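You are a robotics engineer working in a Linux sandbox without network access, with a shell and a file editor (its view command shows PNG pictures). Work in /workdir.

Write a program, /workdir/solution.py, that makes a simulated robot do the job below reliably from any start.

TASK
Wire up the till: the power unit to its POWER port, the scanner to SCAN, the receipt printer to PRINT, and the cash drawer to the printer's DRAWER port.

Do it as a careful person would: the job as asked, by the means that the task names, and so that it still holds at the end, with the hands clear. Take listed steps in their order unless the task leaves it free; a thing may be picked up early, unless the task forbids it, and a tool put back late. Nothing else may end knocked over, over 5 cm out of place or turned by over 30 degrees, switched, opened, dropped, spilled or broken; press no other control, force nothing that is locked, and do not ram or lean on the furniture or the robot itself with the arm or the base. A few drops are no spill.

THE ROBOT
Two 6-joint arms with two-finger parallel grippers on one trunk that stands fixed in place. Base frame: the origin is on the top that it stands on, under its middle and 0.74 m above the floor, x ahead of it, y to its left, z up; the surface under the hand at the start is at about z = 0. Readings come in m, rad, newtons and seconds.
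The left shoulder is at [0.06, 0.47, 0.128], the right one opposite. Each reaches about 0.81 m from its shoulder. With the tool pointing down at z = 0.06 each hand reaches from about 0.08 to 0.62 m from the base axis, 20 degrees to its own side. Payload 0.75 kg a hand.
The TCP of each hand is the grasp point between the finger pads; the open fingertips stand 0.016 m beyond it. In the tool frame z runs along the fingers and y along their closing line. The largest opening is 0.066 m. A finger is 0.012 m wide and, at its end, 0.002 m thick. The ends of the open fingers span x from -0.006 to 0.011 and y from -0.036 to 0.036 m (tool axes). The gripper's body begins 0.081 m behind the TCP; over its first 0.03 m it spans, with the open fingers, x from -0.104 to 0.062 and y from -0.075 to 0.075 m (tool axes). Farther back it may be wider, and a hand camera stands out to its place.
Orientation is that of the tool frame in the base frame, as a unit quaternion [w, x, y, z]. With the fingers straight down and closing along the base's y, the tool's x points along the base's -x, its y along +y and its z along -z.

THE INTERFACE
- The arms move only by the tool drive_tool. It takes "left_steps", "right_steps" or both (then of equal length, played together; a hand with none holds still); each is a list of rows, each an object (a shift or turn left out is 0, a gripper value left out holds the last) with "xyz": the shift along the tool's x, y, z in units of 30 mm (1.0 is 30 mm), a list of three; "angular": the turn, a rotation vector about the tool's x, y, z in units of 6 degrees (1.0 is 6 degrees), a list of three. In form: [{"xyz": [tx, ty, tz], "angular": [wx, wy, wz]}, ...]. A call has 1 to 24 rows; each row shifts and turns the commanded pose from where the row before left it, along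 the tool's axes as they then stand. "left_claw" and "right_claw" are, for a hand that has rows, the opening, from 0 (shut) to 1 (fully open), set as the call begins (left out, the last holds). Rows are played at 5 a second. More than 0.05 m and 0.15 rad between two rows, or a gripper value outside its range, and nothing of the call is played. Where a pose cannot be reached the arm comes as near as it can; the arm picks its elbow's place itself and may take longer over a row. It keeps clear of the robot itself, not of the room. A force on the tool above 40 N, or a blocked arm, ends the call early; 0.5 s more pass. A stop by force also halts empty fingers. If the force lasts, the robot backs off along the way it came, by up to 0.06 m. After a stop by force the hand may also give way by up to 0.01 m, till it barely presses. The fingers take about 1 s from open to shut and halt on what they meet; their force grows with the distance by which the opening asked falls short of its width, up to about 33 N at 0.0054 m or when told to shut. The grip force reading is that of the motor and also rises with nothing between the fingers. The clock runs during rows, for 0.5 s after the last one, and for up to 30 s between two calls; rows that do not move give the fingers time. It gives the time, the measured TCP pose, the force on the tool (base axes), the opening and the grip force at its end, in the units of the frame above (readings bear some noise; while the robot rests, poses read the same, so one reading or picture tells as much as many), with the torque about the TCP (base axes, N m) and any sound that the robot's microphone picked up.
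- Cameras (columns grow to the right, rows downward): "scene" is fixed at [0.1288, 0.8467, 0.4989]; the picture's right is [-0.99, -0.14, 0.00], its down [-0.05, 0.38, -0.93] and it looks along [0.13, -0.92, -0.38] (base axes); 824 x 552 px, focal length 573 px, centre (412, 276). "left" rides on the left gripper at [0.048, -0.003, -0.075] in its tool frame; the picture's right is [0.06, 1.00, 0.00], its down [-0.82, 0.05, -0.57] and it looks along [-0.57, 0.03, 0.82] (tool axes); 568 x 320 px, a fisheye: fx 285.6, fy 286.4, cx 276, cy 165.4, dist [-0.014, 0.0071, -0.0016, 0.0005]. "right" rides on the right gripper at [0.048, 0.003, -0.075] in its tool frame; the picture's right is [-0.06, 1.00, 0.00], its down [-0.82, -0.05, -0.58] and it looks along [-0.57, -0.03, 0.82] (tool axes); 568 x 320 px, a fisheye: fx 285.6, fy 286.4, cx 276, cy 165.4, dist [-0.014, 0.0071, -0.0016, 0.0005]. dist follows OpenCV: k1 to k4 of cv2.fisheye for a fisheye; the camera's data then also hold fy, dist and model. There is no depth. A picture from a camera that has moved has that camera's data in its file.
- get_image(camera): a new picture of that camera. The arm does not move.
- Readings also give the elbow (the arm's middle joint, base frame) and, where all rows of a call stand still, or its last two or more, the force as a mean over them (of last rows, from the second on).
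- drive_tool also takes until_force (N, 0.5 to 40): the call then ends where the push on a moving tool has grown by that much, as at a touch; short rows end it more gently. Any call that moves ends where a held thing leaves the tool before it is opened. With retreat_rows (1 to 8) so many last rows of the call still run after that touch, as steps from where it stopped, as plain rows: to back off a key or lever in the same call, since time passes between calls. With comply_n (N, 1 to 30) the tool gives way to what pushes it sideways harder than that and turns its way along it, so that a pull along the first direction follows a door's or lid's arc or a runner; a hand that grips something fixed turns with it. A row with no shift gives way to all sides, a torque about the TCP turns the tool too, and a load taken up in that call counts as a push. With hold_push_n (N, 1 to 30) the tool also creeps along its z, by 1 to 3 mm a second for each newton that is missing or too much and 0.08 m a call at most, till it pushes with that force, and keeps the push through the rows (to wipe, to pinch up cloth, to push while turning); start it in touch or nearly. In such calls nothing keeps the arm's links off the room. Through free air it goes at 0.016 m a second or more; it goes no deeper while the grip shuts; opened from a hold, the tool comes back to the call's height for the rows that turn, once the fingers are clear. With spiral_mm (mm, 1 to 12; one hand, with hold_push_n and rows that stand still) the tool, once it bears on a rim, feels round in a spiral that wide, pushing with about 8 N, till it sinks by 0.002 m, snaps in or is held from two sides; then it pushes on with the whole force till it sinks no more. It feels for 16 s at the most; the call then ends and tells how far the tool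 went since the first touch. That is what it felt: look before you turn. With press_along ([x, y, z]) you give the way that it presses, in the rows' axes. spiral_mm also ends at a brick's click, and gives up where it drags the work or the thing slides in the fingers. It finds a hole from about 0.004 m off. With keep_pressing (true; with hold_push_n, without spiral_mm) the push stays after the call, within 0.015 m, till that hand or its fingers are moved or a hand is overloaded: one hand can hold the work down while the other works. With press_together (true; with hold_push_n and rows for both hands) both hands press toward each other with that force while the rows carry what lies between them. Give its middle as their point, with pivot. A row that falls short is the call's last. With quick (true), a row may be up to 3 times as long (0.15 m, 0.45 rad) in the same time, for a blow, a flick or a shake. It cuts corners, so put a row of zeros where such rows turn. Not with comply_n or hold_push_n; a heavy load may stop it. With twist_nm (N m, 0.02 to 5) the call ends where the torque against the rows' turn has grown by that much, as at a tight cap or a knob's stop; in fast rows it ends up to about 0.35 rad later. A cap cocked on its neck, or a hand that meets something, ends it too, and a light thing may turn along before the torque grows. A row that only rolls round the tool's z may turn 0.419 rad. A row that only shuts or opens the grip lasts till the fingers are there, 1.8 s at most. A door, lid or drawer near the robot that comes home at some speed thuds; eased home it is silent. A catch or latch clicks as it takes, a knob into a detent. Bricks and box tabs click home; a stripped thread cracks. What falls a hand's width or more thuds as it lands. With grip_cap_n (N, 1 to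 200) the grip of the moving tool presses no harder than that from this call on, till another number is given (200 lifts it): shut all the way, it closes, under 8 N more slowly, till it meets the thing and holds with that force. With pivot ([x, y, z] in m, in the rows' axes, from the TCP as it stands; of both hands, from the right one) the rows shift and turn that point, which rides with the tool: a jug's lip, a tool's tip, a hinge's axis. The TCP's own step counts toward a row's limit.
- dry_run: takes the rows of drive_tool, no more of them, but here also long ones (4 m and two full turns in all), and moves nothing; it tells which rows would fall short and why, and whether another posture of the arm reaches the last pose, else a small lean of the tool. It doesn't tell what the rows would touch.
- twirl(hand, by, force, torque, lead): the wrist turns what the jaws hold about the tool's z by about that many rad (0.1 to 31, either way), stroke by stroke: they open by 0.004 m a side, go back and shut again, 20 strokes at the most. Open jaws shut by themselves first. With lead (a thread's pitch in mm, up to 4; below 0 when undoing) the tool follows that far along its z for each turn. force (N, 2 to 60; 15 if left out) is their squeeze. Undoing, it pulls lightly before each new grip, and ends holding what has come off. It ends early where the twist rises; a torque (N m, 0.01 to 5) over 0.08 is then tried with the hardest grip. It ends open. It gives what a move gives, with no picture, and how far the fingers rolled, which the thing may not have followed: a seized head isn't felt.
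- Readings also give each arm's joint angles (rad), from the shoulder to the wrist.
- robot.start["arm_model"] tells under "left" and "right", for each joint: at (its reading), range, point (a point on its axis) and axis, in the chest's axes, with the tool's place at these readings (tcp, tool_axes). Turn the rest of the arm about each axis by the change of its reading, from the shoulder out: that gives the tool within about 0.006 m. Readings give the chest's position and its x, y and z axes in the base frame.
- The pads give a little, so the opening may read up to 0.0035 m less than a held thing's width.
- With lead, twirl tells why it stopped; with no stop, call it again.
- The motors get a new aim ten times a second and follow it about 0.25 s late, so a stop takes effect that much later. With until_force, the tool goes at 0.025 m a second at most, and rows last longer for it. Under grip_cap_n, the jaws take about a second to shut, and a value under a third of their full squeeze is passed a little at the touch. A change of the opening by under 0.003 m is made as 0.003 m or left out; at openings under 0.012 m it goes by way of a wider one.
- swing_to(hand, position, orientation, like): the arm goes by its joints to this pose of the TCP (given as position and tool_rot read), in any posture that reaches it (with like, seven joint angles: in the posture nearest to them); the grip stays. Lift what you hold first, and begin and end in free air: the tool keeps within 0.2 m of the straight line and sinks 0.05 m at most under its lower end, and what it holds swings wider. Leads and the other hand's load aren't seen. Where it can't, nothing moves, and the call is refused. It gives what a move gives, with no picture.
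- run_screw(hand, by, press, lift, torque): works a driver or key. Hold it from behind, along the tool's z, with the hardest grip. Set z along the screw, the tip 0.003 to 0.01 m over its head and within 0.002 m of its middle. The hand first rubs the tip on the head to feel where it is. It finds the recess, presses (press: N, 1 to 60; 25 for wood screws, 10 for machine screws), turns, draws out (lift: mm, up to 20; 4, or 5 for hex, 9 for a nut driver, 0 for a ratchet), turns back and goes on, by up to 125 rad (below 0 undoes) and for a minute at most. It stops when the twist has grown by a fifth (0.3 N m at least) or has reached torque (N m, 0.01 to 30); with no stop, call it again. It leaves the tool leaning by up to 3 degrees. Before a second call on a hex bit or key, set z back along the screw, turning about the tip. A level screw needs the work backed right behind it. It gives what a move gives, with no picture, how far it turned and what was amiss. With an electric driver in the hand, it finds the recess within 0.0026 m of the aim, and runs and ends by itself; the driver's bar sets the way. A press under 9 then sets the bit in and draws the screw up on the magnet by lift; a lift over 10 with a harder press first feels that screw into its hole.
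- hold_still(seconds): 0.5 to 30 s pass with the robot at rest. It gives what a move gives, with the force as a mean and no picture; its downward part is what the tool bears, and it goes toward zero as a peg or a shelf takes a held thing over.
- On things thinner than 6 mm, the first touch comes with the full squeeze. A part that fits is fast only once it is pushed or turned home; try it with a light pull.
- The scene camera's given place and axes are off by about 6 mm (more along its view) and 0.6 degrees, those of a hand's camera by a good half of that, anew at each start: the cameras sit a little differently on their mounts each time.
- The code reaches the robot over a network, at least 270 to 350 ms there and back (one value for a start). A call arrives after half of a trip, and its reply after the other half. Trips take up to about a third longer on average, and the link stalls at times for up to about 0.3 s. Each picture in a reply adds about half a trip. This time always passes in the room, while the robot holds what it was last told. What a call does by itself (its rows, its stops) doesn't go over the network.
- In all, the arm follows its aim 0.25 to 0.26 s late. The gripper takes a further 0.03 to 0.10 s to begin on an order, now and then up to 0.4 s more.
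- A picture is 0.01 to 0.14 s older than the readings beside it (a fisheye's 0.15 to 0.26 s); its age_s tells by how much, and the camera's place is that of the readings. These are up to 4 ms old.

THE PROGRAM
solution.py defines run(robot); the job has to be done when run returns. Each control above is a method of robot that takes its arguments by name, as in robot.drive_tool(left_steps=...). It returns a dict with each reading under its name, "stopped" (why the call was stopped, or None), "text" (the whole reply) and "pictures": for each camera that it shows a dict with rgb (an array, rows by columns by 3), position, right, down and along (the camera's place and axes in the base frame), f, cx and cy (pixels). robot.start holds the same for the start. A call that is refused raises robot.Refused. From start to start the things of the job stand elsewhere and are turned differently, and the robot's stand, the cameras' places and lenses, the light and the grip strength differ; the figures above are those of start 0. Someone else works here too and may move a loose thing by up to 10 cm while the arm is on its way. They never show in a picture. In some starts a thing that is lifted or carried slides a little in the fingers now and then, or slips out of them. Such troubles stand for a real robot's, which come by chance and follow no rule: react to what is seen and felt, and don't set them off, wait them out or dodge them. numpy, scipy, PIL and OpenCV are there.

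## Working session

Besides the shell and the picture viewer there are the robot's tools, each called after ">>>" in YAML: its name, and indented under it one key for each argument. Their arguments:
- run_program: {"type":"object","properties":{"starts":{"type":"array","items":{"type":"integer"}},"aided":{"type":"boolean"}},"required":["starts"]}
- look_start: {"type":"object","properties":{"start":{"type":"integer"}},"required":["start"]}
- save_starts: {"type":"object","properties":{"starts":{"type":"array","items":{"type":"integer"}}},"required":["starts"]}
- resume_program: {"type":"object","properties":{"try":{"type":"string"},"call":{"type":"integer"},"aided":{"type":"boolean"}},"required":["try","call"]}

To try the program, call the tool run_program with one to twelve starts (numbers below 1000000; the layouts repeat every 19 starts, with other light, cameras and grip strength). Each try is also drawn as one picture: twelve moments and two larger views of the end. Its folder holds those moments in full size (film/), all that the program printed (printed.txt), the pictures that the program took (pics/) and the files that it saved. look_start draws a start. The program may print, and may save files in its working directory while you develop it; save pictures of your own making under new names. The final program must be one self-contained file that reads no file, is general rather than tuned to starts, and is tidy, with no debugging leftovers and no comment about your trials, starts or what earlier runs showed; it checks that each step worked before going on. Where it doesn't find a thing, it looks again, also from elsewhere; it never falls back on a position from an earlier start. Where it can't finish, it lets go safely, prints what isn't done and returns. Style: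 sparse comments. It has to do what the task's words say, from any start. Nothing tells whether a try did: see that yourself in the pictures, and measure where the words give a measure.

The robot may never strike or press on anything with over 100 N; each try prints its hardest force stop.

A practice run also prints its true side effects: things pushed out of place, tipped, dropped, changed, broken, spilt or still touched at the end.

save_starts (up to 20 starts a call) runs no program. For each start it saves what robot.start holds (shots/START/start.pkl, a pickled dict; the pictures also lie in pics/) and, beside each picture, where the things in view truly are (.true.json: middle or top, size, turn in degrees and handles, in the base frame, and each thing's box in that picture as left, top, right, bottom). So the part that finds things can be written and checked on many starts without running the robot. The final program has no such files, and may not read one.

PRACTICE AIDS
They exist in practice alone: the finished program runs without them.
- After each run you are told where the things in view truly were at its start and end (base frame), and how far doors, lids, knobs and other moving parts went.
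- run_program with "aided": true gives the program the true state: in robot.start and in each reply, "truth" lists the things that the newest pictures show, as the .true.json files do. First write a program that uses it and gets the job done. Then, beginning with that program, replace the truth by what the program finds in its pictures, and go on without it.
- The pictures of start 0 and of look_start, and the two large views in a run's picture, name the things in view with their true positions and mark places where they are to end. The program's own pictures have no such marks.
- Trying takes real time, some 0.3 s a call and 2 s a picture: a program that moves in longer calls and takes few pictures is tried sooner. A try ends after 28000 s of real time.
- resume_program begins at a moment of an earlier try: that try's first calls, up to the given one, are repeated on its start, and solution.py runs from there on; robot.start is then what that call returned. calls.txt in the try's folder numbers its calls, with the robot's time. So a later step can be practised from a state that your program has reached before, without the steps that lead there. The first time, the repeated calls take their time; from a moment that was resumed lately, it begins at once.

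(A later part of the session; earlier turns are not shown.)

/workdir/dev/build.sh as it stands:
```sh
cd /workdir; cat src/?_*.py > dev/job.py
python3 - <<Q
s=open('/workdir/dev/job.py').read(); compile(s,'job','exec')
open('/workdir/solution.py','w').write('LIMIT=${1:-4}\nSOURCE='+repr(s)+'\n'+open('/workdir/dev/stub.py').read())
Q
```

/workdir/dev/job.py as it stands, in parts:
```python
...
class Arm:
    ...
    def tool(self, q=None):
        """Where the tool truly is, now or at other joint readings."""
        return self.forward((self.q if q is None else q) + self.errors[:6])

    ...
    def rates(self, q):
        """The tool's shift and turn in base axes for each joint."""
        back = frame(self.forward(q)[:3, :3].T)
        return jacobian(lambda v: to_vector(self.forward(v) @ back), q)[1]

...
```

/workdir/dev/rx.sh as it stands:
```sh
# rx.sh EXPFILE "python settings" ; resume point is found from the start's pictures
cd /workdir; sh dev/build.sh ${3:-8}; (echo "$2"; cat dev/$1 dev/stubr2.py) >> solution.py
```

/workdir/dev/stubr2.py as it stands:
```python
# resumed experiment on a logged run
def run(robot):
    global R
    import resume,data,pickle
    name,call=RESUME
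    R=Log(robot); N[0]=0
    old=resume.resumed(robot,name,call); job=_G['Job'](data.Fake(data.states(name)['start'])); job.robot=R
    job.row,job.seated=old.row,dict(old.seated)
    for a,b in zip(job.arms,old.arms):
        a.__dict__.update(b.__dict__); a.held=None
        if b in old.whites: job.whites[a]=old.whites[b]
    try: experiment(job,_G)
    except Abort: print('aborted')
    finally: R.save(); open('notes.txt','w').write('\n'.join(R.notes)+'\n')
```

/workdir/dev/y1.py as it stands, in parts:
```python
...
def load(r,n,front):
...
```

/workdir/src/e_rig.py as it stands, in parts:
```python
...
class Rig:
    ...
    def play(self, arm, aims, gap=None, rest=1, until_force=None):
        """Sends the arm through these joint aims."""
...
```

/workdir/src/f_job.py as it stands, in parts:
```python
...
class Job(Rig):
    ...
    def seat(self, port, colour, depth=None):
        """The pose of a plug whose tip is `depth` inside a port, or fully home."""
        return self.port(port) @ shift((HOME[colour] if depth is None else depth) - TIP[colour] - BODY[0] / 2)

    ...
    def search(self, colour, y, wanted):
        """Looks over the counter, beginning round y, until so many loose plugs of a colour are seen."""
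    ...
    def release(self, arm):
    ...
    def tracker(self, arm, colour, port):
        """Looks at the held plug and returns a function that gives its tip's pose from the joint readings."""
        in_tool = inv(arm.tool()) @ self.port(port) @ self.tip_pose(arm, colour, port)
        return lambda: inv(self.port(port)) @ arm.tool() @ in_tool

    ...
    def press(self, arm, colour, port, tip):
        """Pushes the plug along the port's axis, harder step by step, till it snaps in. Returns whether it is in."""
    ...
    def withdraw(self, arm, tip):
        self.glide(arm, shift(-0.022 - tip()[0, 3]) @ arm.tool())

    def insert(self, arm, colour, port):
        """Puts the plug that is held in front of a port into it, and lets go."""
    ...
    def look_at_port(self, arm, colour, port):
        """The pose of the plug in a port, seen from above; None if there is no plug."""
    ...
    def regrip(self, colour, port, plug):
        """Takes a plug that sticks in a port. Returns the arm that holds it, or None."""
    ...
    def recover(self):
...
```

>>> run_program:
  starts: [459,478,497,516,535,554,573,592,611,630,649,668]

```text
start 459: the program ran to its end; ended at 1058 s after 611 calls; force stops 0; side effects: none; picture: runs/079_start459/film.png
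truly, at the start (base frame, m): red lead middle [0.236, 0.061, 0.003]; red plug middle [0.255, 0.284, 0.008], turned -5.0 degrees; red plug middle [0.216, -0.163, 0.008], turned 175.0 degrees; yellow lead middle [0.154, -0.087, 0.003]; yellow plug middle [0.163, 0.139, 0.008], turned -2.0 degrees; yellow plug middle [0.145, -0.312, 0.008], turned 178.0 degrees; blue lead middle [0.111, 0.109, 0.003]; blue plug middle [0.153, 0.329, 0.008], turned -12.0 degrees; blue plug middle [0.082, -0.112, 0.008], turned 174.0 degrees; black lead middle [0.043, -0.118, 0.003]; black plug middle [0.075, 0.104, 0.008], turned -8.0 degrees; black plug middle [0.012, -0.34, 0.008], turned 172.0 degrees
truly, at the end (base frame, m): red lead middle [0.163, 0.26, 0.015]; red plug middle [0.267, 0.385, 0.032], turned -90.0 degrees; red plug middle [0.267, 0.145, 0.032], turned -90.0 degrees; yellow lead middle [0.15, -0.228, 0.013]; yellow plug middle [0.269, -0.168, 0.032], turned -90.0 degrees; yellow plug middle [0.269, -0.3, 0.032], turned -90.0 degrees; blue lead middle [0.155, 0.17, 0.014]; blue plug middle [0.267, 0.27, 0.032], turned -90.0 degrees; blue plug middle [0.267, 0.075, 0.032], turned -89.0 degrees; black lead middle [0.153, -0.07, 0.015]; black plug middle [0.267, 0.005, 0.032], turned -89.0 degrees; black plug middle [0.267, -0.102, 0.032], turned -89.0 degrees; fittings block middle [0.238, 0.642, 0.01], turned -90.0 degrees; display leaflet middle [0.511, 0.65, 0.133], turned -90.0 degrees
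[184] TROUBLE the fingers do not hold the plug squarely
[305] TROUBLE a pose was out of reach
All four leads are plugged in.
cpu 113 real 1283

start 478: the program ran to its end; ended at 774 s after 453 calls; force stops 0; side effects: none; picture: runs/079_start478/film.png
truly, at the start (base frame, m): red lead middle [0.236, 0.061, 0.003]; red plug middle [0.255, 0.284, 0.008], turned -5.0 degrees; red plug middle [0.216, -0.163, 0.008], turned 175.0 degrees; yellow lead middle [0.154, -0.087, 0.003]; yellow plug middle [0.163, 0.139, 0.008], turned -2.0 degrees; yellow plug middle [0.145, -0.312, 0.008], turned 178.0 degrees; blue lead middle [0.111, 0.109, 0.003]; blue plug middle [0.153, 0.329, 0.008], turned -12.0 degrees; blue plug middle [0.082, -0.112, 0.008], turned 174.0 degrees; black lead middle [0.043, -0.118, 0.003]; black plug middle [0.075, 0.104, 0.008], turned -8.0 degrees; black plug middle [0.012, -0.34, 0.008], turned 172.0 degrees
truly, at the end (base frame, m): red lead middle [0.164, 0.26, 0.013]; red plug middle [0.267, 0.385, 0.032], turned -90.0 degrees; red plug middle [0.267, 0.145, 0.032], turned -90.0 degrees; yellow lead middle [0.151, -0.228, 0.014]; yellow plug middle [0.269, -0.168, 0.032], turned -90.0 degrees; yellow plug middle [0.269, -0.3, 0.032], turned -90.0 degrees; blue lead middle [0.155, 0.17, 0.015]; blue plug middle [0.267, 0.27, 0.032], turned -90.0 degrees; blue plug middle [0.267, 0.075, 0.033], turned -90.0 degrees; black lead middle [0.164, -0.084, 0.015]; black plug middle [0.267, 0.005, 0.032], turned -90.0 degrees; black plug middle [0.267, -0.103, 0.032], turned -89.0 degrees; front fence middle [0.238, 0.594, 0.029], turned 0.0 degrees; fittings block middle [0.238, 0.642, 0.01], turned -90.0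 degrees; display leaflet middle [0.512, 0.65, 0.133], turned -90.0 degrees
All four leads are plugged in.
cpu 72 real 1013

start 497: the program ran to its end; ended at 1245 s after 744 calls; force stops 1, the hardest at 40 N; side effects: none; picture: runs/079_start497/film.png
truly, at the start (base frame, m): red lead middle [0.236, 0.061, 0.003]; red plug middle [0.255, 0.284, 0.008], turned -5.0 degrees; red plug middle [0.216, -0.163, 0.008], turned 175.0 degrees; yellow lead middle [0.154, -0.087, 0.003]; yellow plug middle [0.163, 0.139, 0.008], turned -2.0 degrees; yellow plug middle [0.145, -0.312, 0.008], turned 178.0 degrees; blue lead middle [0.111, 0.109, 0.003]; blue plug middle [0.153, 0.329, 0.008], turned -12.0 degrees; blue plug middle [0.082, -0.112, 0.008], turned 174.0 degrees; black lead middle [0.043, -0.118, 0.003]; black plug middle [0.075, 0.104, 0.008], turned -8.0 degrees; black plug middle [0.012, -0.34, 0.008], turned 172.0 degrees
truly, at the end (base frame, m): red lead middle [0.163, 0.259, 0.015]; red plug middle [0.267, 0.385, 0.032], turned -90.0 degrees; red plug middle [0.267, 0.145, 0.032], turned -90.0 degrees; yellow lead middle [0.16, -0.21, 0.019]; yellow plug middle [0.269, -0.168, 0.033], turned -90.0 degrees; yellow plug middle [0.269, -0.3, 0.032], turned -91.0 degrees; blue lead middle [0.155, 0.172, 0.014]; blue plug middle [0.267, 0.27, 0.032], turned -89.0 degrees; blue plug middle [0.267, 0.075, 0.032], turned -89.0 degrees; black lead middle [0.16, -0.088, 0.015]; black plug middle [0.267, 0.006, 0.032], turned -91.0 degrees; black plug middle [0.267, -0.103, 0.032], turned -89.0 degrees; display leaflet middle [0.512, 0.65, 0.133], turned -90.0 degrees
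[162] TROUBLE stopped in row 1 (left hand): the force on the tool passed its limit at 40 N
All four leads are plugged in.
cpu 105 real 1431

start 516: the program ran to its end; ended at 977 s after 585 calls; force stops 0; side effects: none; picture: runs/079_start516/film.png
truly, at the start (base frame, m): red lead middle [0.236, 0.061, 0.003]; red plug middle [0.255, 0.284, 0.008], turned -5.0 degrees; red plug middle [0.216, -0.163, 0.008], turned 175.0 degrees; yellow lead middle [0.154, -0.087, 0.003]; yellow plug middle [0.163, 0.139, 0.008], turned -2.0 degrees; yellow plug middle [0.145, -0.312, 0.008], turned 178.0 degrees; blue lead middle [0.111, 0.109, 0.003]; blue plug middle [0.153, 0.329, 0.008], turned -12.0 degrees; blue plug middle [0.082, -0.112, 0.008], turned 174.0 degrees; black lead middle [0.043, -0.118, 0.003]; black plug middle [0.075, 0.104, 0.008], turned -8.0 degrees; black plug middle [0.012, -0.34, 0.008], turned 172.0 degrees
truly, at the end (base frame, m): red lead middle [0.163, 0.26, 0.014]; red plug middle [0.266, 0.385, 0.032], turned -90.0 degrees; red plug middle [0.267, 0.145, 0.032], turned -90.0 degrees; yellow lead middle [0.151, -0.226, 0.014]; yellow plug middle [0.269, -0.168, 0.032], turned -90.0 degrees; yellow plug middle [0.269, -0.3, 0.032], turned -90.0 degrees; blue lead middle [0.156, 0.167, 0.015]; blue plug middle [0.267, 0.27, 0.032], turned -89.0 degrees; blue plug middle [0.267, 0.075, 0.032], turned -89.0 degrees; black lead middle [0.163, -0.089, 0.016]; black plug middle [0.267, 0.005, 0.032], turned -89.0 degrees; black plug middle [0.267, -0.102, 0.032], turned -89.0 degrees; display leaflet middle [0.511, 0.65, 0.133], turned -90.0 degrees
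[184] TROUBLE the fingers do not hold the plug squarely
[236] TROUBLE a pose was out of reach
All four leads are plugged in.
cpu 99 real 1218

start 535: the program ran to its end; ended at 1171 s after 700 calls; force stops 0; side effects: none; picture: runs/079_start535/film.png
truly, at the start (base frame, m): red lead middle [0.236, 0.061, 0.003]; red plug middle [0.255, 0.284, 0.008], turned -5.0 degrees; red plug middle [0.216, -0.163, 0.008], turned 175.0 degrees; yellow lead middle [0.154, -0.087, 0.003]; yellow plug middle [0.163, 0.139, 0.008], turned -2.0 degrees; yellow plug middle [0.145, -0.312, 0.008], turned 178.0 degrees; blue lead middle [0.111, 0.109, 0.003]; blue plug middle [0.153, 0.329, 0.008], turned -12.0 degrees; blue plug middle [0.082, -0.112, 0.008], turned 174.0 degrees; black lead middle [0.043, -0.118, 0.003]; black plug middle [0.075, 0.104, 0.008], turned -8.0 degrees; black plug middle [0.012, -0.34, 0.008], turned 172.0 degrees
truly, at the end (base frame, m): red lead middle [0.164, 0.26, 0.014]; red plug middle [0.267, 0.385, 0.032], turned -90.0 degrees; red plug middle [0.267, 0.145, 0.032], turned -90.0 degrees; yellow lead middle [0.148, -0.232, 0.018]; yellow plug middle [0.268, -0.168, 0.033], turned -90.0 degrees; yellow plug middle [0.269, -0.3, 0.032], turned -89.0 degrees; blue lead middle [0.157, 0.166, 0.015]; blue plug middle [0.267, 0.27, 0.032], turned -90.0 degrees; blue plug middle [0.267, 0.075, 0.032], turned -89.0 degrees; black lead middle [0.151, -0.064, 0.014]; black plug middle [0.267, 0.005, 0.032], turned -89.0 degrees; black plug middle [0.267, -0.103, 0.032], turned -89.0 degrees; front fence middle [0.238, 0.594, 0.029], turned 0.0 degrees; lane divider middle [0.268, 0.642, 0.038], turned -90.0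 degrees; fittings block middle [0.238, 0.642, 0.01], turned -90.0 degrees; price ticket middle [0.163, 0.66, 0.03], turned -90.0 degrees
[182] TROUBLE the fingers do not hold the plug squarely
[299] TROUBLE the fingers did not get down
[321] TROUBLE a pose was out of reach
All four leads are plugged in.
cpu 136 real 1401

start 554: the program ran to its end; ended at 1022 s after 613 calls; force stops 0; side effects: none; picture: runs/079_start554/film.png
truly, at the start (base frame, m): red lead middle [0.236, 0.061, 0.003]; red plug middle [0.255, 0.284, 0.008], turned -5.0 degrees; red plug middle [0.216, -0.163, 0.008], turned 175.0 degrees; yellow lead middle [0.154, -0.087, 0.003]; yellow plug middle [0.163, 0.139, 0.008], turned -2.0 degrees; yellow plug middle [0.145, -0.312, 0.008], turned 178.0 degrees; blue lead middle [0.111, 0.109, 0.003]; blue plug middle [0.153, 0.329, 0.008], turned -12.0 degrees; blue plug middle [0.082, -0.112, 0.008], turned 174.0 degrees; black lead middle [0.043, -0.118, 0.003]; black plug middle [0.075, 0.104, 0.008], turned -8.0 degrees; black plug middle [0.012, -0.34, 0.008], turned 172.0 degrees
truly, at the end (base frame, m): red lead middle [0.164, 0.262, 0.012]; red plug middle [0.266, 0.385, 0.031], turned -89.0 degrees; red plug middle [0.267, 0.145, 0.032], turned -90.0 degrees; yellow lead middle [0.151, -0.235, 0.013]; yellow plug middle [0.269, -0.168, 0.032], turned -90.0 degrees; yellow plug middle [0.269, -0.3, 0.032], turned -89.0 degrees; blue lead middle [0.157, 0.182, 0.014]; blue plug middle [0.267, 0.27, 0.032], turned -90.0 degrees; blue plug middle [0.267, 0.075, 0.032], turned -90.0 degrees; black lead middle [0.17, -0.106, 0.023]; black plug middle [0.265, 0.003, 0.032], turned -84.0 degrees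; black plug middle [0.266, -0.103, 0.031], turned -89.0 degrees; front fence middle [0.238, 0.594, 0.029], turned 0.0 degrees; lane divider middle [0.268, 0.642, 0.038], turned -90.0 degrees; fittings block middle [0.238, 0.642, 0.01], turned -90.0 degrees; price ticket middle [0.163, 0.66, 0.03], turned -90.0 degrees
[161] TROUBLE the fingers do not hold the plug squarely
[213] TROUBLE a pose was out of reach
[528] TROUBLE something holds the hand back
All four leads are plugged in.
cpu 107 real 1350

start 573: the program ran to its end; ended at 1006 s after 540 calls; force stops 0; side effects: none; picture: runs/079_start573/film.png
truly, at the start (base frame, m): red lead middle [0.236, 0.061, 0.003]; red plug middle [0.255, 0.284, 0.008], turned -5.0 degrees; red plug middle [0.216, -0.163, 0.008], turned 175.0 degrees; yellow lead middle [0.154, -0.087, 0.003]; yellow plug middle [0.163, 0.139, 0.008], turned -2.0 degrees; yellow plug middle [0.145, -0.312, 0.008], turned 178.0 degrees; blue lead middle [0.111, 0.109, 0.003]; blue plug middle [0.153, 0.329, 0.008], turned -12.0 degrees; blue plug middle [0.082, -0.112, 0.008], turned 174.0 degrees; black lead middle [0.043, -0.118, 0.003]; black plug middle [0.075, 0.104, 0.008], turned -8.0 degrees; black plug middle [0.012, -0.34, 0.008], turned 172.0 degrees
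truly, at the end (base frame, m): red lead middle [0.164, 0.263, 0.014]; red plug middle [0.267, 0.385, 0.032], turned -90.0 degrees; red plug middle [0.267, 0.145, 0.032], turned -90.0 degrees; yellow lead middle [0.17, -0.199, 0.021]; yellow plug middle [0.269, -0.168, 0.032], turned 90.0 degrees; yellow plug middle [0.269, -0.3, 0.032], turned -90.0 degrees; blue lead middle [0.155, 0.168, 0.015]; blue plug middle [0.267, 0.27, 0.032], turned -90.0 degrees; blue plug middle [0.267, 0.075, 0.032], turned -89.0 degrees; black lead middle [0.158, -0.086, 0.014]; black plug middle [0.267, 0.005, 0.032], turned -90.0 degrees; black plug middle [0.267, -0.102, 0.031], turned -90.0 degrees; front fence middle [0.238, 0.594, 0.029], turned 0.0 degrees; lane divider middle [0.268, 0.642, 0.038], turned -90.0 degrees; fittings block middle [0.238, 0.642, 0.01], turned -90.0 degrees; price ticket middle [0.163, 0.66, 0.03], turned -90.0 degrees
[347] TROUBLE the fingers do not hold the plug squarely
All four leads are plugged in.
cpu 95 real 1228

start 592: the program ran to its end; ended at 838 s after 481 calls; force stops 0; side effects: none; picture: runs/079_start592/film.png
truly, at the start (base frame, m): red lead middle [0.236, 0.061, 0.003]; red plug middle [0.255, 0.284, 0.008], turned -5.0 degrees; red plug middle [0.216, -0.163, 0.008], turned 175.0 degrees; yellow lead middle [0.154, -0.087, 0.003]; yellow plug middle [0.163, 0.139, 0.008], turned -2.0 degrees; yellow plug middle [0.145, -0.312, 0.008], turned 178.0 degrees; blue lead middle [0.111, 0.109, 0.003]; blue plug middle [0.153, 0.329, 0.008], turned -12.0 degrees; blue plug middle [0.082, -0.112, 0.008], turned 174.0 degrees; black lead middle [0.043, -0.118, 0.003]; black plug middle [0.075,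 0.104, 0.008], turned -8.0 degrees; black plug middle [0.012, -0.34, 0.008], turned 172.0 degrees
truly, at the end (base frame, m): red lead middle [0.164, 0.259, 0.014]; red plug middle [0.267, 0.385, 0.032], turned -90.0 degrees; red plug middle [0.267, 0.145, 0.032], turned -90.0 degrees; yellow lead middle [0.15, -0.228, 0.014]; yellow plug middle [0.269, -0.168, 0.033], turned -90.0 degrees; yellow plug middle [0.268, -0.3, 0.032], turned -90.0 degrees; blue lead middle [0.155, 0.169, 0.015]; blue plug middle [0.267, 0.27, 0.032], turned -90.0 degrees; blue plug middle [0.267, 0.075, 0.032], turned -89.0 degrees; black lead middle [0.165, -0.093, 0.016]; black plug middle [0.267, 0.005, 0.032], turned -89.0 degrees; black plug middle [0.267, -0.102, 0.032], turned -90.0 degrees; fittings block middle [0.238, 0.642, 0.01], turned -90.0 degrees; display leaflet middle [0.511, 0.65, 0.133], turned -90.0 degrees
All four leads are plugged in.
cpu 85 real 1079

start 611: the program ran to its end; ended at 1007 s after 605 calls; force stops 0; side effects: none; picture: runs/079_start611/film.png
truly, at the start (base frame, m): red lead middle [0.236, 0.061, 0.003]; red plug middle [0.255, 0.284, 0.008], turned -5.0 degrees; red plug middle [0.216, -0.163, 0.008], turned 175.0 degrees; yellow lead middle [0.154, -0.087, 0.003]; yellow plug middle [0.163, 0.139, 0.008], turned -2.0 degrees; yellow plug middle [0.145, -0.312, 0.008], turned 178.0 degrees; blue lead middle [0.111, 0.109, 0.003]; blue plug middle [0.153, 0.329, 0.008], turned -12.0 degrees; blue plug middle [0.082, -0.112, 0.008], turned 174.0 degrees; black lead middle [0.043, -0.118, 0.003]; black plug middle [0.075, 0.104, 0.008], turned -8.0 degrees; black plug middle [0.012, -0.34, 0.008], turned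 172.0 degrees
truly, at the end (base frame, m): red lead middle [0.164, 0.261, 0.014]; red plug middle [0.267, 0.385, 0.032], turned -90.0 degrees; red plug middle [0.267, 0.145, 0.032], turned -90.0 degrees; yellow lead middle [0.15, -0.227, 0.013]; yellow plug middle [0.269, -0.168, 0.032], turned -90.0 degrees; yellow plug middle [0.269, -0.3, 0.032], turned -90.0 degrees; blue lead middle [0.155, 0.17, 0.015]; blue plug middle [0.267, 0.27, 0.033], turned -90.0 degrees; blue plug middle [0.267, 0.075, 0.032], turned -90.0 degrees; black lead middle [0.153, -0.071, 0.015]; black plug middle [0.267, 0.005, 0.032], turned -90.0 degrees; black plug middle [0.267, -0.102, 0.032], turned -89.0 degrees; front fence middle [0.238, 0.594, 0.029], turned 0.0 degrees; lane divider middle [0.268, 0.642, 0.038], turned -90.0 degrees; fittings block middle [0.238, 0.642, 0.01], turned -90.0 degrees; price ticket middle [0.163, 0.66, 0.03], turned -90.0 degrees
[182] TROUBLE the fingers do not hold the plug squarely
All four leads are plugged in.
cpu 111 real 1267

start 630: the program ran to its end; ended at 1023 s after 558 calls; force stops 0; side effects: none; picture: runs/079_start630/film.png
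truly, at the start (base frame, m): red lead middle [0.236, 0.061, 0.003]; red plug middle [0.255, 0.284, 0.008], turned -5.0 degrees; red plug middle [0.216, -0.163, 0.008], turned 175.0 degrees; yellow lead middle [0.154, -0.087, 0.003]; yellow plug middle [0.163, 0.139, 0.008], turned -2.0 degrees; yellow plug middle [0.145, -0.312, 0.008], turned 178.0 degrees; blue lead middle [0.111, 0.109, 0.003]; blue plug middle [0.153, 0.329, 0.008], turned -12.0 degrees; blue plug middle [0.082, -0.112, 0.008], turned 174.0 degrees; black lead middle [0.043, -0.118, 0.003]; black plug middle [0.075, 0.104, 0.008], turned -8.0 degrees; black plug middle [0.012, -0.34, 0.008], turned 172.0 degrees
truly, at the end (base frame, m): red lead middle [0.164, 0.261, 0.014]; red plug middle [0.267, 0.385, 0.032], turned -90.0 degrees; red plug middle [0.267, 0.145, 0.032], turned -90.0 degrees; yellow lead middle [0.15, -0.223, 0.017]; yellow plug middle [0.269, -0.168, 0.032], turned -90.0 degrees; yellow plug middle [0.269, -0.3, 0.032], turned -90.0 degrees; blue lead middle [0.155, 0.168, 0.015]; blue plug middle [0.267, 0.27, 0.032], turned -90.0 degrees; blue plug middle [0.267, 0.075, 0.032], turned -90.0 degrees; black lead middle [0.156, -0.08, 0.015]; black plug middle [0.267, 0.005, 0.032], turned -89.0 degrees; black plug middle [0.267, -0.103, 0.032], turned -89.0 degrees; front fence middle [0.238, 0.594, 0.029], turned 0.0 degrees; lane divider middle [0.268, 0.642, 0.038], turned -90.0 degrees; fittings block middle [0.238, 0.642, 0.01], turned -90.0 degrees; price ticket middle [0.163, 0.66, 0.03], turned -90.0 degrees
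All four leads are plugged in.
cpu 99 real 1248

start 649: the program ran to its end; ended at 1489 s after 831 calls; force stops 0; side effects: none; picture: runs/079_start649/film.png
truly, at the start (base frame, m): red lead middle [0.236, 0.061, 0.003]; red plug middle [0.255, 0.284, 0.008], turned -5.0 degrees; red plug middle [0.216, -0.163, 0.008], turned 175.0 degrees; yellow lead middle [0.154, -0.087, 0.003]; yellow plug middle [0.163, 0.139, 0.008], turned -2.0 degrees; yellow plug middle [0.145, -0.312, 0.008], turned 178.0 degrees; blue lead middle [0.111, 0.109, 0.003]; blue plug middle [0.153, 0.329, 0.008], turned -12.0 degrees; blue plug middle [0.082, -0.112, 0.008], turned 174.0 degrees; black lead middle [0.043, -0.118, 0.003]; black plug middle [0.075, 0.104, 0.008], turned -8.0 degrees; black plug middle [0.012, -0.34, 0.008], turned 172.0 degrees
truly, at the end (base frame, m): red lead middle [0.164, 0.259, 0.013]; red plug middle [0.267, 0.385, 0.032], turned -90.0 degrees; red plug middle [0.267, 0.145, 0.032], turned -90.0 degrees; yellow lead middle [0.151, -0.234, 0.013]; yellow plug middle [0.269, -0.168, 0.032], turned -89.0 degrees; yellow plug middle [0.269, -0.3, 0.032], turned -90.0 degrees; blue lead middle [0.155, 0.168, 0.015]; blue plug middle [0.267, 0.27, 0.032], turned -90.0 degrees; blue plug middle [0.267, 0.075, 0.032], turned -89.0 degrees; black lead middle [0.168, -0.102, 0.018]; black plug middle [0.266, 0.005, 0.032], turned -89.0 degrees; black plug middle [0.266, -0.103, 0.032], turned -86.0 degrees; fittings block middle [0.238, 0.642, 0.01], turned -90.0 degrees; display leaflet middle [0.511, 0.65, 0.133], turned -90.0 degrees
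[161] TROUBLE the fingers do not hold the plug squarely
[186] TROUBLE the fingers do not hold the plug squarely
[498] TROUBLE the fingers do not hold the plug squarely
[739] TROUBLE something holds the hand back
All four leads are plugged in.
cpu 131 real 1649

start 668: the program ran to its end; ended at 1128 s after 658 calls; force stops 0; side effects: none; picture: runs/079_start668/film.png
truly, at the start (base frame, m): red lead middle [0.236, 0.061, 0.003]; red plug middle [0.255, 0.284, 0.008], turned -5.0 degrees; red plug middle [0.216, -0.163, 0.008], turned 175.0 degrees; yellow lead middle [0.154, -0.087, 0.003]; yellow plug middle [0.163, 0.139, 0.008], turned -2.0 degrees; yellow plug middle [0.145, -0.312, 0.008], turned 178.0 degrees; blue lead middle [0.111, 0.109, 0.003]; blue plug middle [0.153, 0.329, 0.008], turned -12.0 degrees; blue plug middle [0.082, -0.112, 0.008], turned 174.0 degrees; black lead middle [0.043, -0.118, 0.003]; black plug middle [0.075, 0.104, 0.008], turned -8.0 degrees; black plug middle [0.012, -0.34, 0.008], turned 172.0 degrees
truly, at the end (base frame, m): red lead middle [0.164, 0.258, 0.013]; red plug middle [0.267, 0.385, 0.032], turned -90.0 degrees; red plug middle [0.267, 0.145, 0.032], turned -90.0 degrees; yellow lead middle [0.152, -0.245, 0.013]; yellow plug middle [0.269, -0.168, 0.032], turned -90.0 degrees; yellow plug middle [0.269, -0.3, 0.032], turned -89.0 degrees; blue lead middle [0.155, 0.169, 0.015]; blue plug middle [0.267, 0.27, 0.031], turned -90.0 degrees; blue plug middle [0.267, 0.075, 0.032], turned -89.0 degrees; black lead middle [0.153, -0.07, 0.014]; black plug middle [0.267, 0.005, 0.032], turned -89.0 degrees; black plug middle [0.267, -0.102, 0.032], turned -89.0 degrees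; front fence middle [0.238, 0.594, 0.029], turned 0.0 degrees; lane divider middle [0.268, 0.642, 0.038], turned -90.0 degrees; fittings block middle [0.238, 0.642, 0.01], turned -90.0 degrees; price ticket middle [0.163, 0.66, 0.03], turned -90.0 degrees
[332] TROUBLE stopped in row 4 (right hand): the held thing left the tool; the commanded p
[534] TROUBLE the fingers hold another lead with the plug
All four leads are plugged in.
cpu 106 real 1317
```

```bash
cd /workdir && cp dev/final_v6.py solution.py
```

```text
(no output)
```

```bash
cd /workdir/dev && cat > snaps.py <<'E'
import sys,glob,pickle,re
for f in sorted(glob.glob(f'/workdir/runs/{sys.argv[1]}*/log.pkl')):
    L=pickle.load(open(f,'rb')); o=[]
    for i,(n,k,r) in enumerate(L['calls'],1):
        m=re.search(r'heard: (.*)',r['text'])
        if m:
            g=[x for x in L['notes'] if x.split(' ')[1] in('grasp','meeting') and int(x.split(' ')[0][1:-1])<=i and x.split(' ')[1]=='grasp']
            o.append('%d:%s(%s)'%(i,m.group(1),g[-1].split(' ')[3] if g else ''))
    print(f.split('/')[3],' '.join(o))
E
python3 snaps.py 079; echo; sed -n '/^\[4[89][0-9]\] grasp yellow/,$p' ../runs/079_start554/notes.txt | grep -vE " (face|held|tip|options) " | cut -c1-150 | tail -62; echo; grep -B12 -A3 "TROUBLE" ../runs/079_start497/notes.txt | cut -c1-170; echo;  grep -B12 -A3 "TROUBLE stopped" ../runs/079_start668/notes.txt | cut -c1-170
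```

```text
079_start459 119:snap(OUT) 157:snap(POWER) 224:snap(SCAN) 347:snap(SCANNER) 392:snap(PRINT) 464:snap(PRINTER) 503:snap(LOCK) 582:snap(DRAWER)
079_start478 97:snap(OUT) 133:snap(POWER) 176:snap(SCANNER) 219:snap(SCAN) 266:snap(PRINT) 333:snap(PRINTER) 372:snap(LOCK) 424:snap(DRAWER)
079_start497 98:snap(OUT) 137:snap(POWER) 214:snap(SCAN) 321:snap(SCANNER) 397:snap(PRINT) 482:snap(PRINTER) 526:snap(LOCK) 696:snap(DRAWER)
079_start516 118:snap(OUT) 157:snap(POWER) 224:snap(SCAN) 335:snap(SCANNER) 394:snap(PRINT) 462:snap(PRINTER) 500:snap(LOCK) 555:snap(DRAWER)
079_start535 117:snap(OUT) 155:snap(POWER) 223:snap(SCAN) 389:snap(SCANNER) 434:snap(PRINT) 515:snap(PRINTER) 555:snap(LOCK) 671:snap(DRAWER)
079_start554 97:snap(OUT) 133:snap(POWER) 201:snap(SCAN) 331:snap(SCANNER) 376:snap(PRINT) 447:snap(PRINTER) 490:snap(LOCK) 584:snap(DRAWER)
079_start573 118:snap(OUT) 158:snap(POWER) 201:snap(SCANNER) 245:snap(SCAN) 294:snap(PRINT) 397:snap(PRINTER) 438:snap(LOCK) 510:snap(DRAWER)
079_start592 117:snap(OUT) 156:snap(POWER) 198:snap(SCANNER) 244:snap(SCAN) 289:snap(PRINT) 357:snap(PRINTER) 395:snap(LOCK) 452:snap(DRAWER)
079_start611 117:snap(OUT) 155:snap(POWER) 224:snap(SCAN) 333:snap(SCANNER) 389:snap(PRINT) 456:snap(PRINTER) 498:snap(LOCK) 575:snap(DRAWER)
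079_start630 118:snap(OUT) 155:snap(POWER) 198:snap(SCANNER) 245:snap(SCAN) 303:snap(PRINT) 372:snap(PRINTER) 410:snap(LOCK) 529:snap(DRAWER)
079_start649 96:snap(OUT) 134:snap(POWER) 225:snap(SCAN) 315:snap(SCANNER) 437:snap(PRINT) 643:snap(PRINTER) 688:snap(LOCK) 782:snap(DRAWER)
079_start668 97:snap(OUT) 133:snap(POWER) 178:snap(SCANNER) 235:snap(SCAN) 280:snap(PRINT) 428:snap(PRINTER) 475:snap(LOCK) 609:snap(DRAWER)


[132] tip [-2.   0.4 -0.5 -4.3 -1.5 -0.2]
[133] press 0 [2.5 0.  0.5] [-2.3  3.6 -1.4] False
[134] press 6 [4.8 0.1 0.6] [-6.9  1.7 -3. ] False
[135] press 11 [6.5 0.2 0.7] [-10.8   1.2  -3.8] False
[136] press 16 [9.  0.1 0.6] [-16.    0.5  -4.1] False
[137] press 20 [11.8  0.1  0.2] [-23.2   0.9  -0.8] True
[142] port POWER
[142] home False [-0.1  0.1 -0.2 -0.6 15.9  1.6] 1
[146] options [(5.5, 'l', [0.145, 0.33], 63, 'SCANNER'), (16.4, 'r', [0.145, 0.33], 63, 'SCANNER'), (8.3, 'l', [0.078, -0.111], -96, 'SCAN'), (11.1, 'r', [0.078, -0.111],
[154] grasp blue SCANNER left [147.3 330.7   6.2] 62.83 4.234 [62.8 32.   0. ]
[158] hover [  1.2   0.6   2.2   6.2 -19.   -8.9] 0.9123
[161] descent [-0.4 -0.2 -0.4] [ 0.5 -0.2  2.7]
[162] TROUBLE stopped in row 1 (left hand): the force on the tool passed its limit at 40 N (the readings are from after the stop); the commanded pose is now the measured 
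[173] options [(10.3, 'l', [0.147, 0.344], 67, 'SCANNER'), (16.8, 'r', [0.147, 0.344], 67, 'SCANNER'), (8.0, 'l', [0.079, -0.098], -92, 'SCAN'), (10.9, 'r', [0.079, -0.09
[184] grasp blue SCAN left [ 80.8 -97.9   7.1] -91.79 0.334 [-91.8  28.    0. ]
[189] hover [  0.2   1.4   0.4  -2.1 -57.6  -4.3] 0.8182

[303] pull [  28.7 -276.2    7.5] -107.1
[306] descent [0.1 0.8 0.2] [-0.5  0.   6.9]
[307] gap 0.0022
[308] pulling 0.0018 [ 1.8 -0.1 -2.5]
[309] pulling 0.0018 [ 0.  -0.4 -3.3]
[310] pulling 0.0018 [-0.1 -2.5  0. ]
[311] pulling 0.0018 [-0.5 -3.8 -0.7]
[318] options [(21.1, 'l', [0.031, -0.279], -89, 'PRINTER'), (14.9, 'r', [0.031, -0.279], -89, 'PRINTER')]
[323] grasp black PRINTER right [  31.4 -278.8    6.4] -89.82 3.873 [-89.8  32.  -16. ]
[327] hover [  1.4   0.1   1.1   6.5 -19.3   6.6] 0.5538
[330] descent [ 0.1 -1.3 -0.5] [1.5 1.  0.4]
[331] gap 0.0176
[332] TROUBLE stopped in row 4 (right hand): the held thing left the tool; the commanded pose is now the measured one
[341] options [(21.3, 'l', [0.023, -0.283], -86, 'PRINTER'), (18.4, 'r', [0.023, -0.283], -86, 'PRINTER')]
[350] grasp black PRINTER right [  24.4 -281.5    7.4] -87.04 7.126 [-75.  24.  -8.]
[350] snag 0
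```

View /workdir/runs/079_start554/film.png

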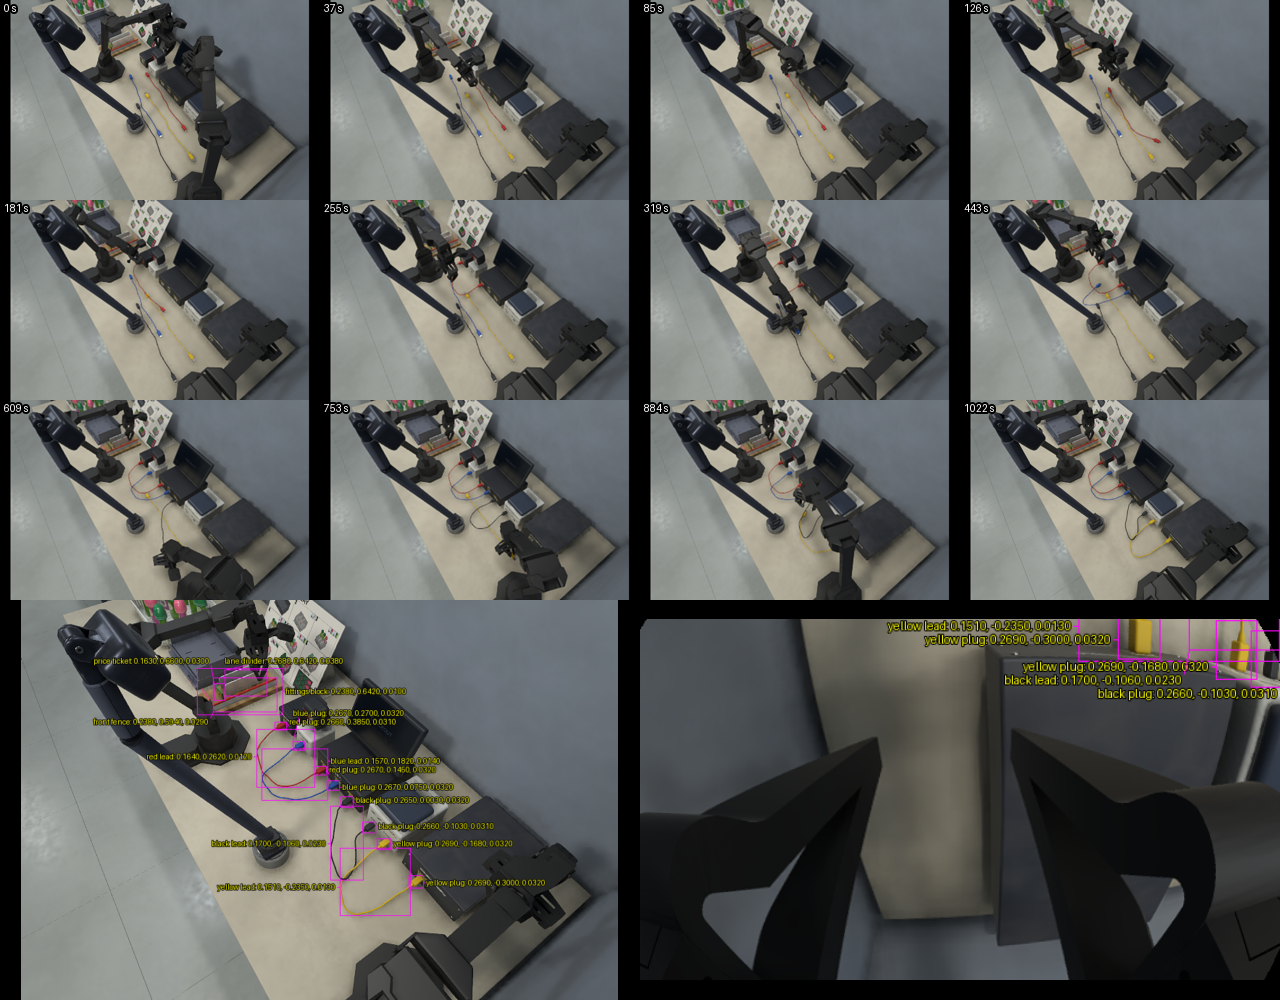

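```bash
cd /workdir && for r in 554 649; do echo == $r; grep -E " (port|home|grasp|pull|pulling|pinch|snag|TROUBLE|alone|gap) " runs/079_start$r/notes.txt | awk '/grasp black/{p=1} p' | cut -c1-130 | grep -vE "pulling" | tail -48; done; grep -n "note('home'" -B3 -A3 src/f_job.py; cat dev/e_now.py | head -20
```

```text
== 554
[470] gap 0.0159
[472] alone 0 0.0
[495] port LOCK
[495] home False [-0.   0.1 -0.4 -0.3 15.7 -5.2] 1
[501] grasp yellow DRAWER right [162.6 105.1   3.8] 78.79 0.763 [78.8 32.   0. ]
[501] snag 0.03
[501] pinch 1.2 0.06 [154.4  45.9   2. ] 88.79 [88.8 10.   0. ]
[503] pull [178.7 -23.9   7.5] 97.12
[507] gap 0.0019
[519] grasp yellow DRAWER right [190.3  -8.    6.9] 36.71 23.09 [ 48.7  32.  -16. ]
[519] snag 0.09
[519] pinch 5.139 0.1 [122.6 -79.9   2. ] 56.71 [56.7 10.   0. ]
[521] pull [ 138.2 -104.8    7.5] 61.71
[525] gap 0.003
[528] TROUBLE something holds the hand back
[540] grasp yellow DRAWER right [173.3 -27.2   6.1] 28.16 26.71 [ 40.2  32.  -16. ]
[540] snag 0.12
[540] pinch 3.957 0.16 [  72.4 -143.8    2. ] 78.16 [78.2 10.   0. ]
[540] pinch 4.263 0.15 [  74.4 -134.     2. ] 68.16 [68.2 10.   0. ]
[540] pinch 4.353 0.14 [  78.2 -124.8    2. ] 63.16 [63.2 10.   0. ]
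[540] pinch 4.704 0.16 [  72.4 -143.8    2. ] 78.16 [78.2 25.   0. ]
[540] pinch 4.862 0.14 [  78.2 -124.8    2. ] 63.16 [43.2 10.   0. ]
[540] pinch 4.877 0.16 [  72.4 -143.8    2. ] 78.16 [98.2 10.   0. ]
[540] pinch 4.878 0.13 [  82.7 -115.8    2. ] 53.16 [53.2 10.   0. ]
[543] pull [ 101.9 -147.7    7.5] 59.36
[547] gap 0.0027
[561] grasp yellow DRAWER right [  82.6 -131.6    5.2] 47.01 5.563 [47. 32.  0.]
[568] gap 0.0159
[570] alone 0 0.0
[589] port DRAWER
[589] home False [-0.3  0.1 -0.5  0.9 11.4  0.9] 1
[595] port OUT
[595] home False [-2.1 -0.5 -0.3  0.5  6.3 11.4] 0.8696
[597] port SCANNER
[597] home False [-0.2 -0.2 -0.4  1.1 11.4 -4.1] 1
[599] port POWER
[599] home False [-0.2  0.  -0.2  0.1 11.   0.1] 1
[601] port SCAN
[601] home False [-0.3 -0.1 -0.3 -0.1 11.6  5. ] 1
[606] port PRINT
[606] home False [-2.8 -1.1 -0.1 -0.4  4.7  9.9] 0.3382
[606] home True [-2.1 -1.9 -0.7  4.1  6.4 96.3] 0.7647
[608] port PRINTER
[608] home False [-1.  -0.6 -0.6  1.9  6.5 14.4] 1
[610] port DRAWER
[610] home False [-0.1  0.1 -0.5  1.  14.8 -5.9] 1
[612] port LOCK
[612] home False [-0.4 -0.3 -0.5  0.1 10.9  9.8] 1
== 649
[538] pinch 0.8 0.04 [  22.5 -281.8    2. ] -112.2 [247.8  10.    0. ]
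[542] pull [  25.7 -272.3    7.5] -108.4
[546] gap 0.002
[590] grasp black PRINTER right [  25.8 -280.7    5.8] -91.12 3.097 [-91.1  32.  -16. ]
[600] gap 0.0178
[602] alone 0 0.0
[628] port PRINTER
[628] home False [-5.8 -2.  -0.1  1.2 10.6 50.4] 0.6324
[636] gap 0.0163
[650] port PRINTER
[650] home False [-1.1 -1.2 -0.4 -4.3 15.4 37.2] 0.9559
[661] grasp yellow LOCK right [ 143.4 -311.8    4.7] -92.4 0.8331 [-92.4  24.    0. ]
[669] gap 0.0159
[671] alone 0 0.0
[693] port LOCK
[693] home False [ 0.   0.  -0.3  1.4 22.1 -7.1] 1
[703] grasp yellow DRAWER right [160.1  99.3   6.4] 78.98 2.12 [79. 32.  0.]
[703] snag 0.03
[703] pinch 1.2 0.06 [151.2  40.1   2. ] 88.98 [89. 10. -0.]
[706] pull [174.8 -29.9   7.5] 96.48
[710] gap 0.0021
[728] grasp yellow DRAWER right [184.8 -17.1   7.2] 38.17 16.76 [50.2 32.   0. ]
[728] snag 0
[728] pinch 3.056 0.05 [146.1 -48.7   2. ] 43.17 [43.2 10.   0. ]
[732] pull [159.9 -82.5   7.5] 69.17
[736] gap 0.0023
[739] TROUBLE something holds the hand back
[753] grasp yellow DRAWER right [196.9 -43.2   7.4] 24.1 0.5043 [24.1 32.   0. ]
[762] gap 0.0159
[764] alone 0 0.0
[789] port DRAWER
[789] home False [-0.4 -0.4 -0.6  0.2 13.6  3.5] 1
[798] port OUT
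[798] home False [-0.4 -0.1 -0.3  0.3 16.6  4.4] 1
[803] port SCANNER
[803] home False [-0.1  0.1 -0.5 -0.4 14.6  0.5] 1
[807] port POWER
[807] home False [-0.4  0.  -0.3 -0.6 13.  -1.1] 1
[811] port SCAN
[811] home False [-0.3 -0.2 -0.3  0.5 14.2 10.2] 1
[818] port PRINT
[818] home False [-1.1 -0.3 -0.5  0.3  6.7  9.8] 0.7794
[822] port PRINTER
[822] home False [-1.4 -1.4 -0.3  0.4 15.4 43.1] 0.8406
[826] port DRAWER
[826] home False [-0.4 -0.4 -0.6  0.5 11.4  6.1] 1
[829] port LOCK
[829] home False [-0.4 -0.1 -0.4  1.3 13.3  2. ] 1
from ed import Ed
import re
with Ed('c_plug.py') as e:
    e.rep("np.arange(-0.06, front, 0.0015)","np.arange(0.045, front, 0.0015)")
    e.rep("""        M = fit_lying(pic, colour, guess)[0]
""","""        guesses = [guess, expected] if expected is not None and norm(expected[:3, 3] - place) < 0.014 else [guess]
        M = max((fit_lying(pic, colour, G) for G in guesses), key=lambda fit: fit[1])[0]
""")
    e.rep("(known and share > 0.7)","(known and share > 0.6)")
with Ed('e_rig.py') as e:
    e.rep("        self.snapped = False\n","        self.snapped = False\n        self.bumps = 0\n")
    e.rep('''    def accepts(self''','''    def is_apart(self, arm, q, other_q):
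        """Whether the two arms keep their distance."""
        (a, r), (b, s) = arm.shape(q, 0.027), self.other(arm).shape(other_q, 0.027)
        return (norm(a[:, None] - b, axis=-1) - r[:, None] - s).min() > 0.022

    def accepts(self''')
    e.rep("""            if reply['stopped'] or 'out of reach' in reply['text']:
""","""            if reply['stopped'] or 'out of reach' in reply['text']:
                self.bumps += bool(reply['stopped'])
```

```bash
cd /workdir && cat > dev/z1.py <<'E'
def experiment(job,G):
    for port,colour in PORTLIST:
        arm=job.left if job.port(port)[1,3]>0.04 else job.right
        job.seated.pop(port,None)
        plug=job.look_at_port(arm,colour,port)
        print(port,'before',G['to_vector'](G['inv'](job.seat(port,colour))@plug)*1000)
        job.snapped=False
        arm=job.regrip(colour,port,plug)
        print(' snap in the grip',job.snapped)
        tip=job.tracker(arm,colour,port); job.press(arm,colour,port,tip)
        print(' snapped',job.snapped); job.release(arm)
        plug=job.look_at_port(arm,colour,port)
        print(port,'after',G['to_vector'](G['inv'](job.seat(port,colour))@plug)*1000)
        job.seated[port]=colour
E
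sh dev/rx.sh z1.py "RESUME=('079_start554',613); PORTLIST=[('PRINT','black'),('PRINTER','black'),('OUT','red')]"
```

```text
(no output)
```

>>> resume_program:
  try: "runs/079_start554"
  call: 613

```text
start 554: the program ran to its end; ended at 1193 s after 92 calls; force stops 1, the hardest at 43 N; side effects: none; picture: runs/080_start554/film.png
truly, at the start (base frame, m): red lead middle [0.236, 0.061, 0.003]; red plug middle [0.255, 0.284, 0.008], turned -5.0 degrees; red plug middle [0.216, -0.163, 0.008], turned 175.0 degrees; yellow lead middle [0.154, -0.087, 0.003]; yellow plug middle [0.163, 0.139, 0.008], turned -2.0 degrees; yellow plug middle [0.145, -0.312, 0.008], turned 178.0 degrees; blue lead middle [0.111, 0.109, 0.003]; blue plug middle [0.153, 0.329, 0.008], turned -12.0 degrees; blue plug middle [0.082, -0.112, 0.008], turned 174.0 degrees; black lead middle [0.043, -0.118, 0.003]; black plug middle [0.075, 0.104, 0.008], turned -8.0 degrees; black plug middle [0.012, -0.34, 0.008], turned 172.0 degrees
truly, at the end (base frame, m): red lead middle [0.165, 0.263, 0.013]; red plug middle [0.267, 0.385, 0.031], turned -90.0 degrees; red plug middle [0.267, 0.145, 0.032], turned -90.0 degrees; yellow lead middle [0.151, -0.234, 0.013]; yellow plug middle [0.269, -0.168, 0.032], turned -91.0 degrees; yellow plug middle [0.269, -0.3, 0.032], turned -89.0 degrees; blue lead middle [0.157, 0.182, 0.014]; blue plug middle [0.267, 0.27, 0.032], turned -90.0 degrees; blue plug middle [0.267, 0.075, 0.032], turned -90.0 degrees; black lead middle [0.171, -0.105, 0.022]; black plug middle [0.266, 0.004, 0.031], turned -86.0 degrees; black plug middle [0.267, -0.102, 0.032], turned -89.0 degrees; front fence middle [0.238, 0.594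, 0.029], turned 0.0 degrees; lane divider middle [0.268, 0.642, 0.038], turned -90.0 degrees; fittings block middle [0.238, 0.642, 0.01], turned -90.0 degrees; price ticket middle [0.163, 0.66, 0.03], turned -90.0 degrees
PRINT before [  -0.4   -2.4   -2.9    9.9 -177.7  132.4]
 snap in the grip False
 snapped False
PRINT after [-2.1 -1.4 -0.1 -1.4  5.1 53.7]
PRINTER before [-1.1 -0.5 -0.6  1.5 13.   6.7]
 snap in the grip False
 snapped False
PRINTER after [-0.1 -0.5 -0.6  2.3 13.   7. ]
OUT before [-2.  -0.5 -0.4  0.4 12.5 10.3]
 snap in the grip False
 snapped False
OUT after [-0.9 -0.2 -0.2 -0.2 11.8 10.5]
```

```bash
cd /workdir && cp dev/final_v6.py solution.py; cut -c1-120 runs/080_start554/notes.txt | grep -E "press|stop"
```

```text
[14] press 0 [ 7.3  1.1 11.7] [-1.3  0.7  4.4] False
[15] press 6 [ 7.2  1.1 11.8] [-9.4  5.2  4.8] False
[16] press 11 [ 7.2  1.2 11.9] [-14.9   5.7   4.7] False
[17] press 16 [ 7.4  1.3 12. ] [-19.4   3.5   4.9] False
[18] press 20 [ 8.3  1.3 11.7] [-19.3   4.9   3.8] False
[19] press 24 [ 8.9  1.3 11.2] [-18.9   4.7   1.8] False
[20] press 28 [ 9.2  1.9 10.9] [-20.    3.5   2.8] False
[21] press 28 [ 9.6  1.9 10.9] [-19.7   3.8   3.7] False
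[22] press 28 [10.2  1.7 10.9] [-21.6   5.5   3. ] False
[23] stop 36 [10.5  1.7 10.7] False
[46] press 0 [13.6 -1.2 -3.1] [-1.1 -1.6  1. ] False
[47] press 6 [13.4 -1.  -3.1] [-7.4 -1.1  1.2] False
[48] press 11 [13.4 -0.8 -3.1] [-12.1   0.6   0.2] False
[49] press 16 [13.6 -0.6 -3.1] [-19.5  -1.3   1.2] False
[50] press 20 [14.  -0.3 -3.2] [-23.2   4.9   2.3] False
[51] press 24 [14.4 -0.5 -3.2] [-22.9   5.4   3. ] False
[52] press 28 [15.3 -0.4 -3. ] [-23.8   6.4   1.6] False
[79] press 0 [ 8.6  0.8 -0.5] [-5.1  0.5  6.6] False
[80] press 6 [ 8.8  0.6 -0.5] [-10.8  -2.9   4.5] False
[81] press 11 [ 8.8  0.7 -0.6] [-14.6  -3.2   3.2] False
[82] press 16 [ 9.1  0.8 -0.6] [-19.4  -0.9   3. ] False
[83] press 20 [10.2  0.5 -0.4] [-26.8  -0.1   5.8] False
[84] press 24 [10.6  0.6 -0.2] [-25.4  -1.3   1.3] False
[85] stop 28 [10.9  0.9 -0.3] False
```

```bash
cd /workdir && cat > dev/z2.py <<'E'
def pull(job,G,arm,colour,port,tip):
    aim,q,first=arm.aim,arm.q,tip(); axes,rates=job.port(port)[:3,:3],arm.rates(arm.q)
    lever=(job.port(port)@first-arm.tool())[:3,3]
    load=rates.T@np.r_[axes[:,0],np.cross(lever,axes[:,0])]/G['STIFFNESS']
    for f in (0,3,6,9,12,15,18,21,24,27):
        try: job.play(arm,[(arm.aim+aim-f*load)/2,aim-f*load],rest=2)
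        except G['Trouble'] as t: print('  ',f,str(t)[:70]); break
        d=(tip()[0,3]-first[0,3])*1000
        t=[l for l in R.calls[-1][2]['text'].split('\n') if 'heard' in l]
        print('  ',f,'moved %.1f'%d,arm.force,t)
        if d<-9: break
def experiment(job,G):
    for port,colour in PORTLIST:
        job.seated.pop(port,None)
        plug=job.seat(port,colour)@G['shift'](-0.001,-0.001*(port=='PRINT'))
        arm=job.regrip(colour,port,plug); print(port,arm.name,arm.gap)
        tip=job.tracker(arm,colour,port); pull(job,G,arm,colour,port,tip)
        job.snapped=False
        try:
            job.withdraw(arm,tip); job.insert(arm,colour,port)
        except G['Trouble'] as t: print(t); job.recover()
        print(' snapped again',job.snapped); job.seated[port]=colour
E
sh dev/rx.sh z2.py "RESUME=('079_start554',613); PORTLIST=[('PRINT','black'),('PRINTER','black'),('OUT','red'),('POWER','red')]"
```

```text
(no output)
```

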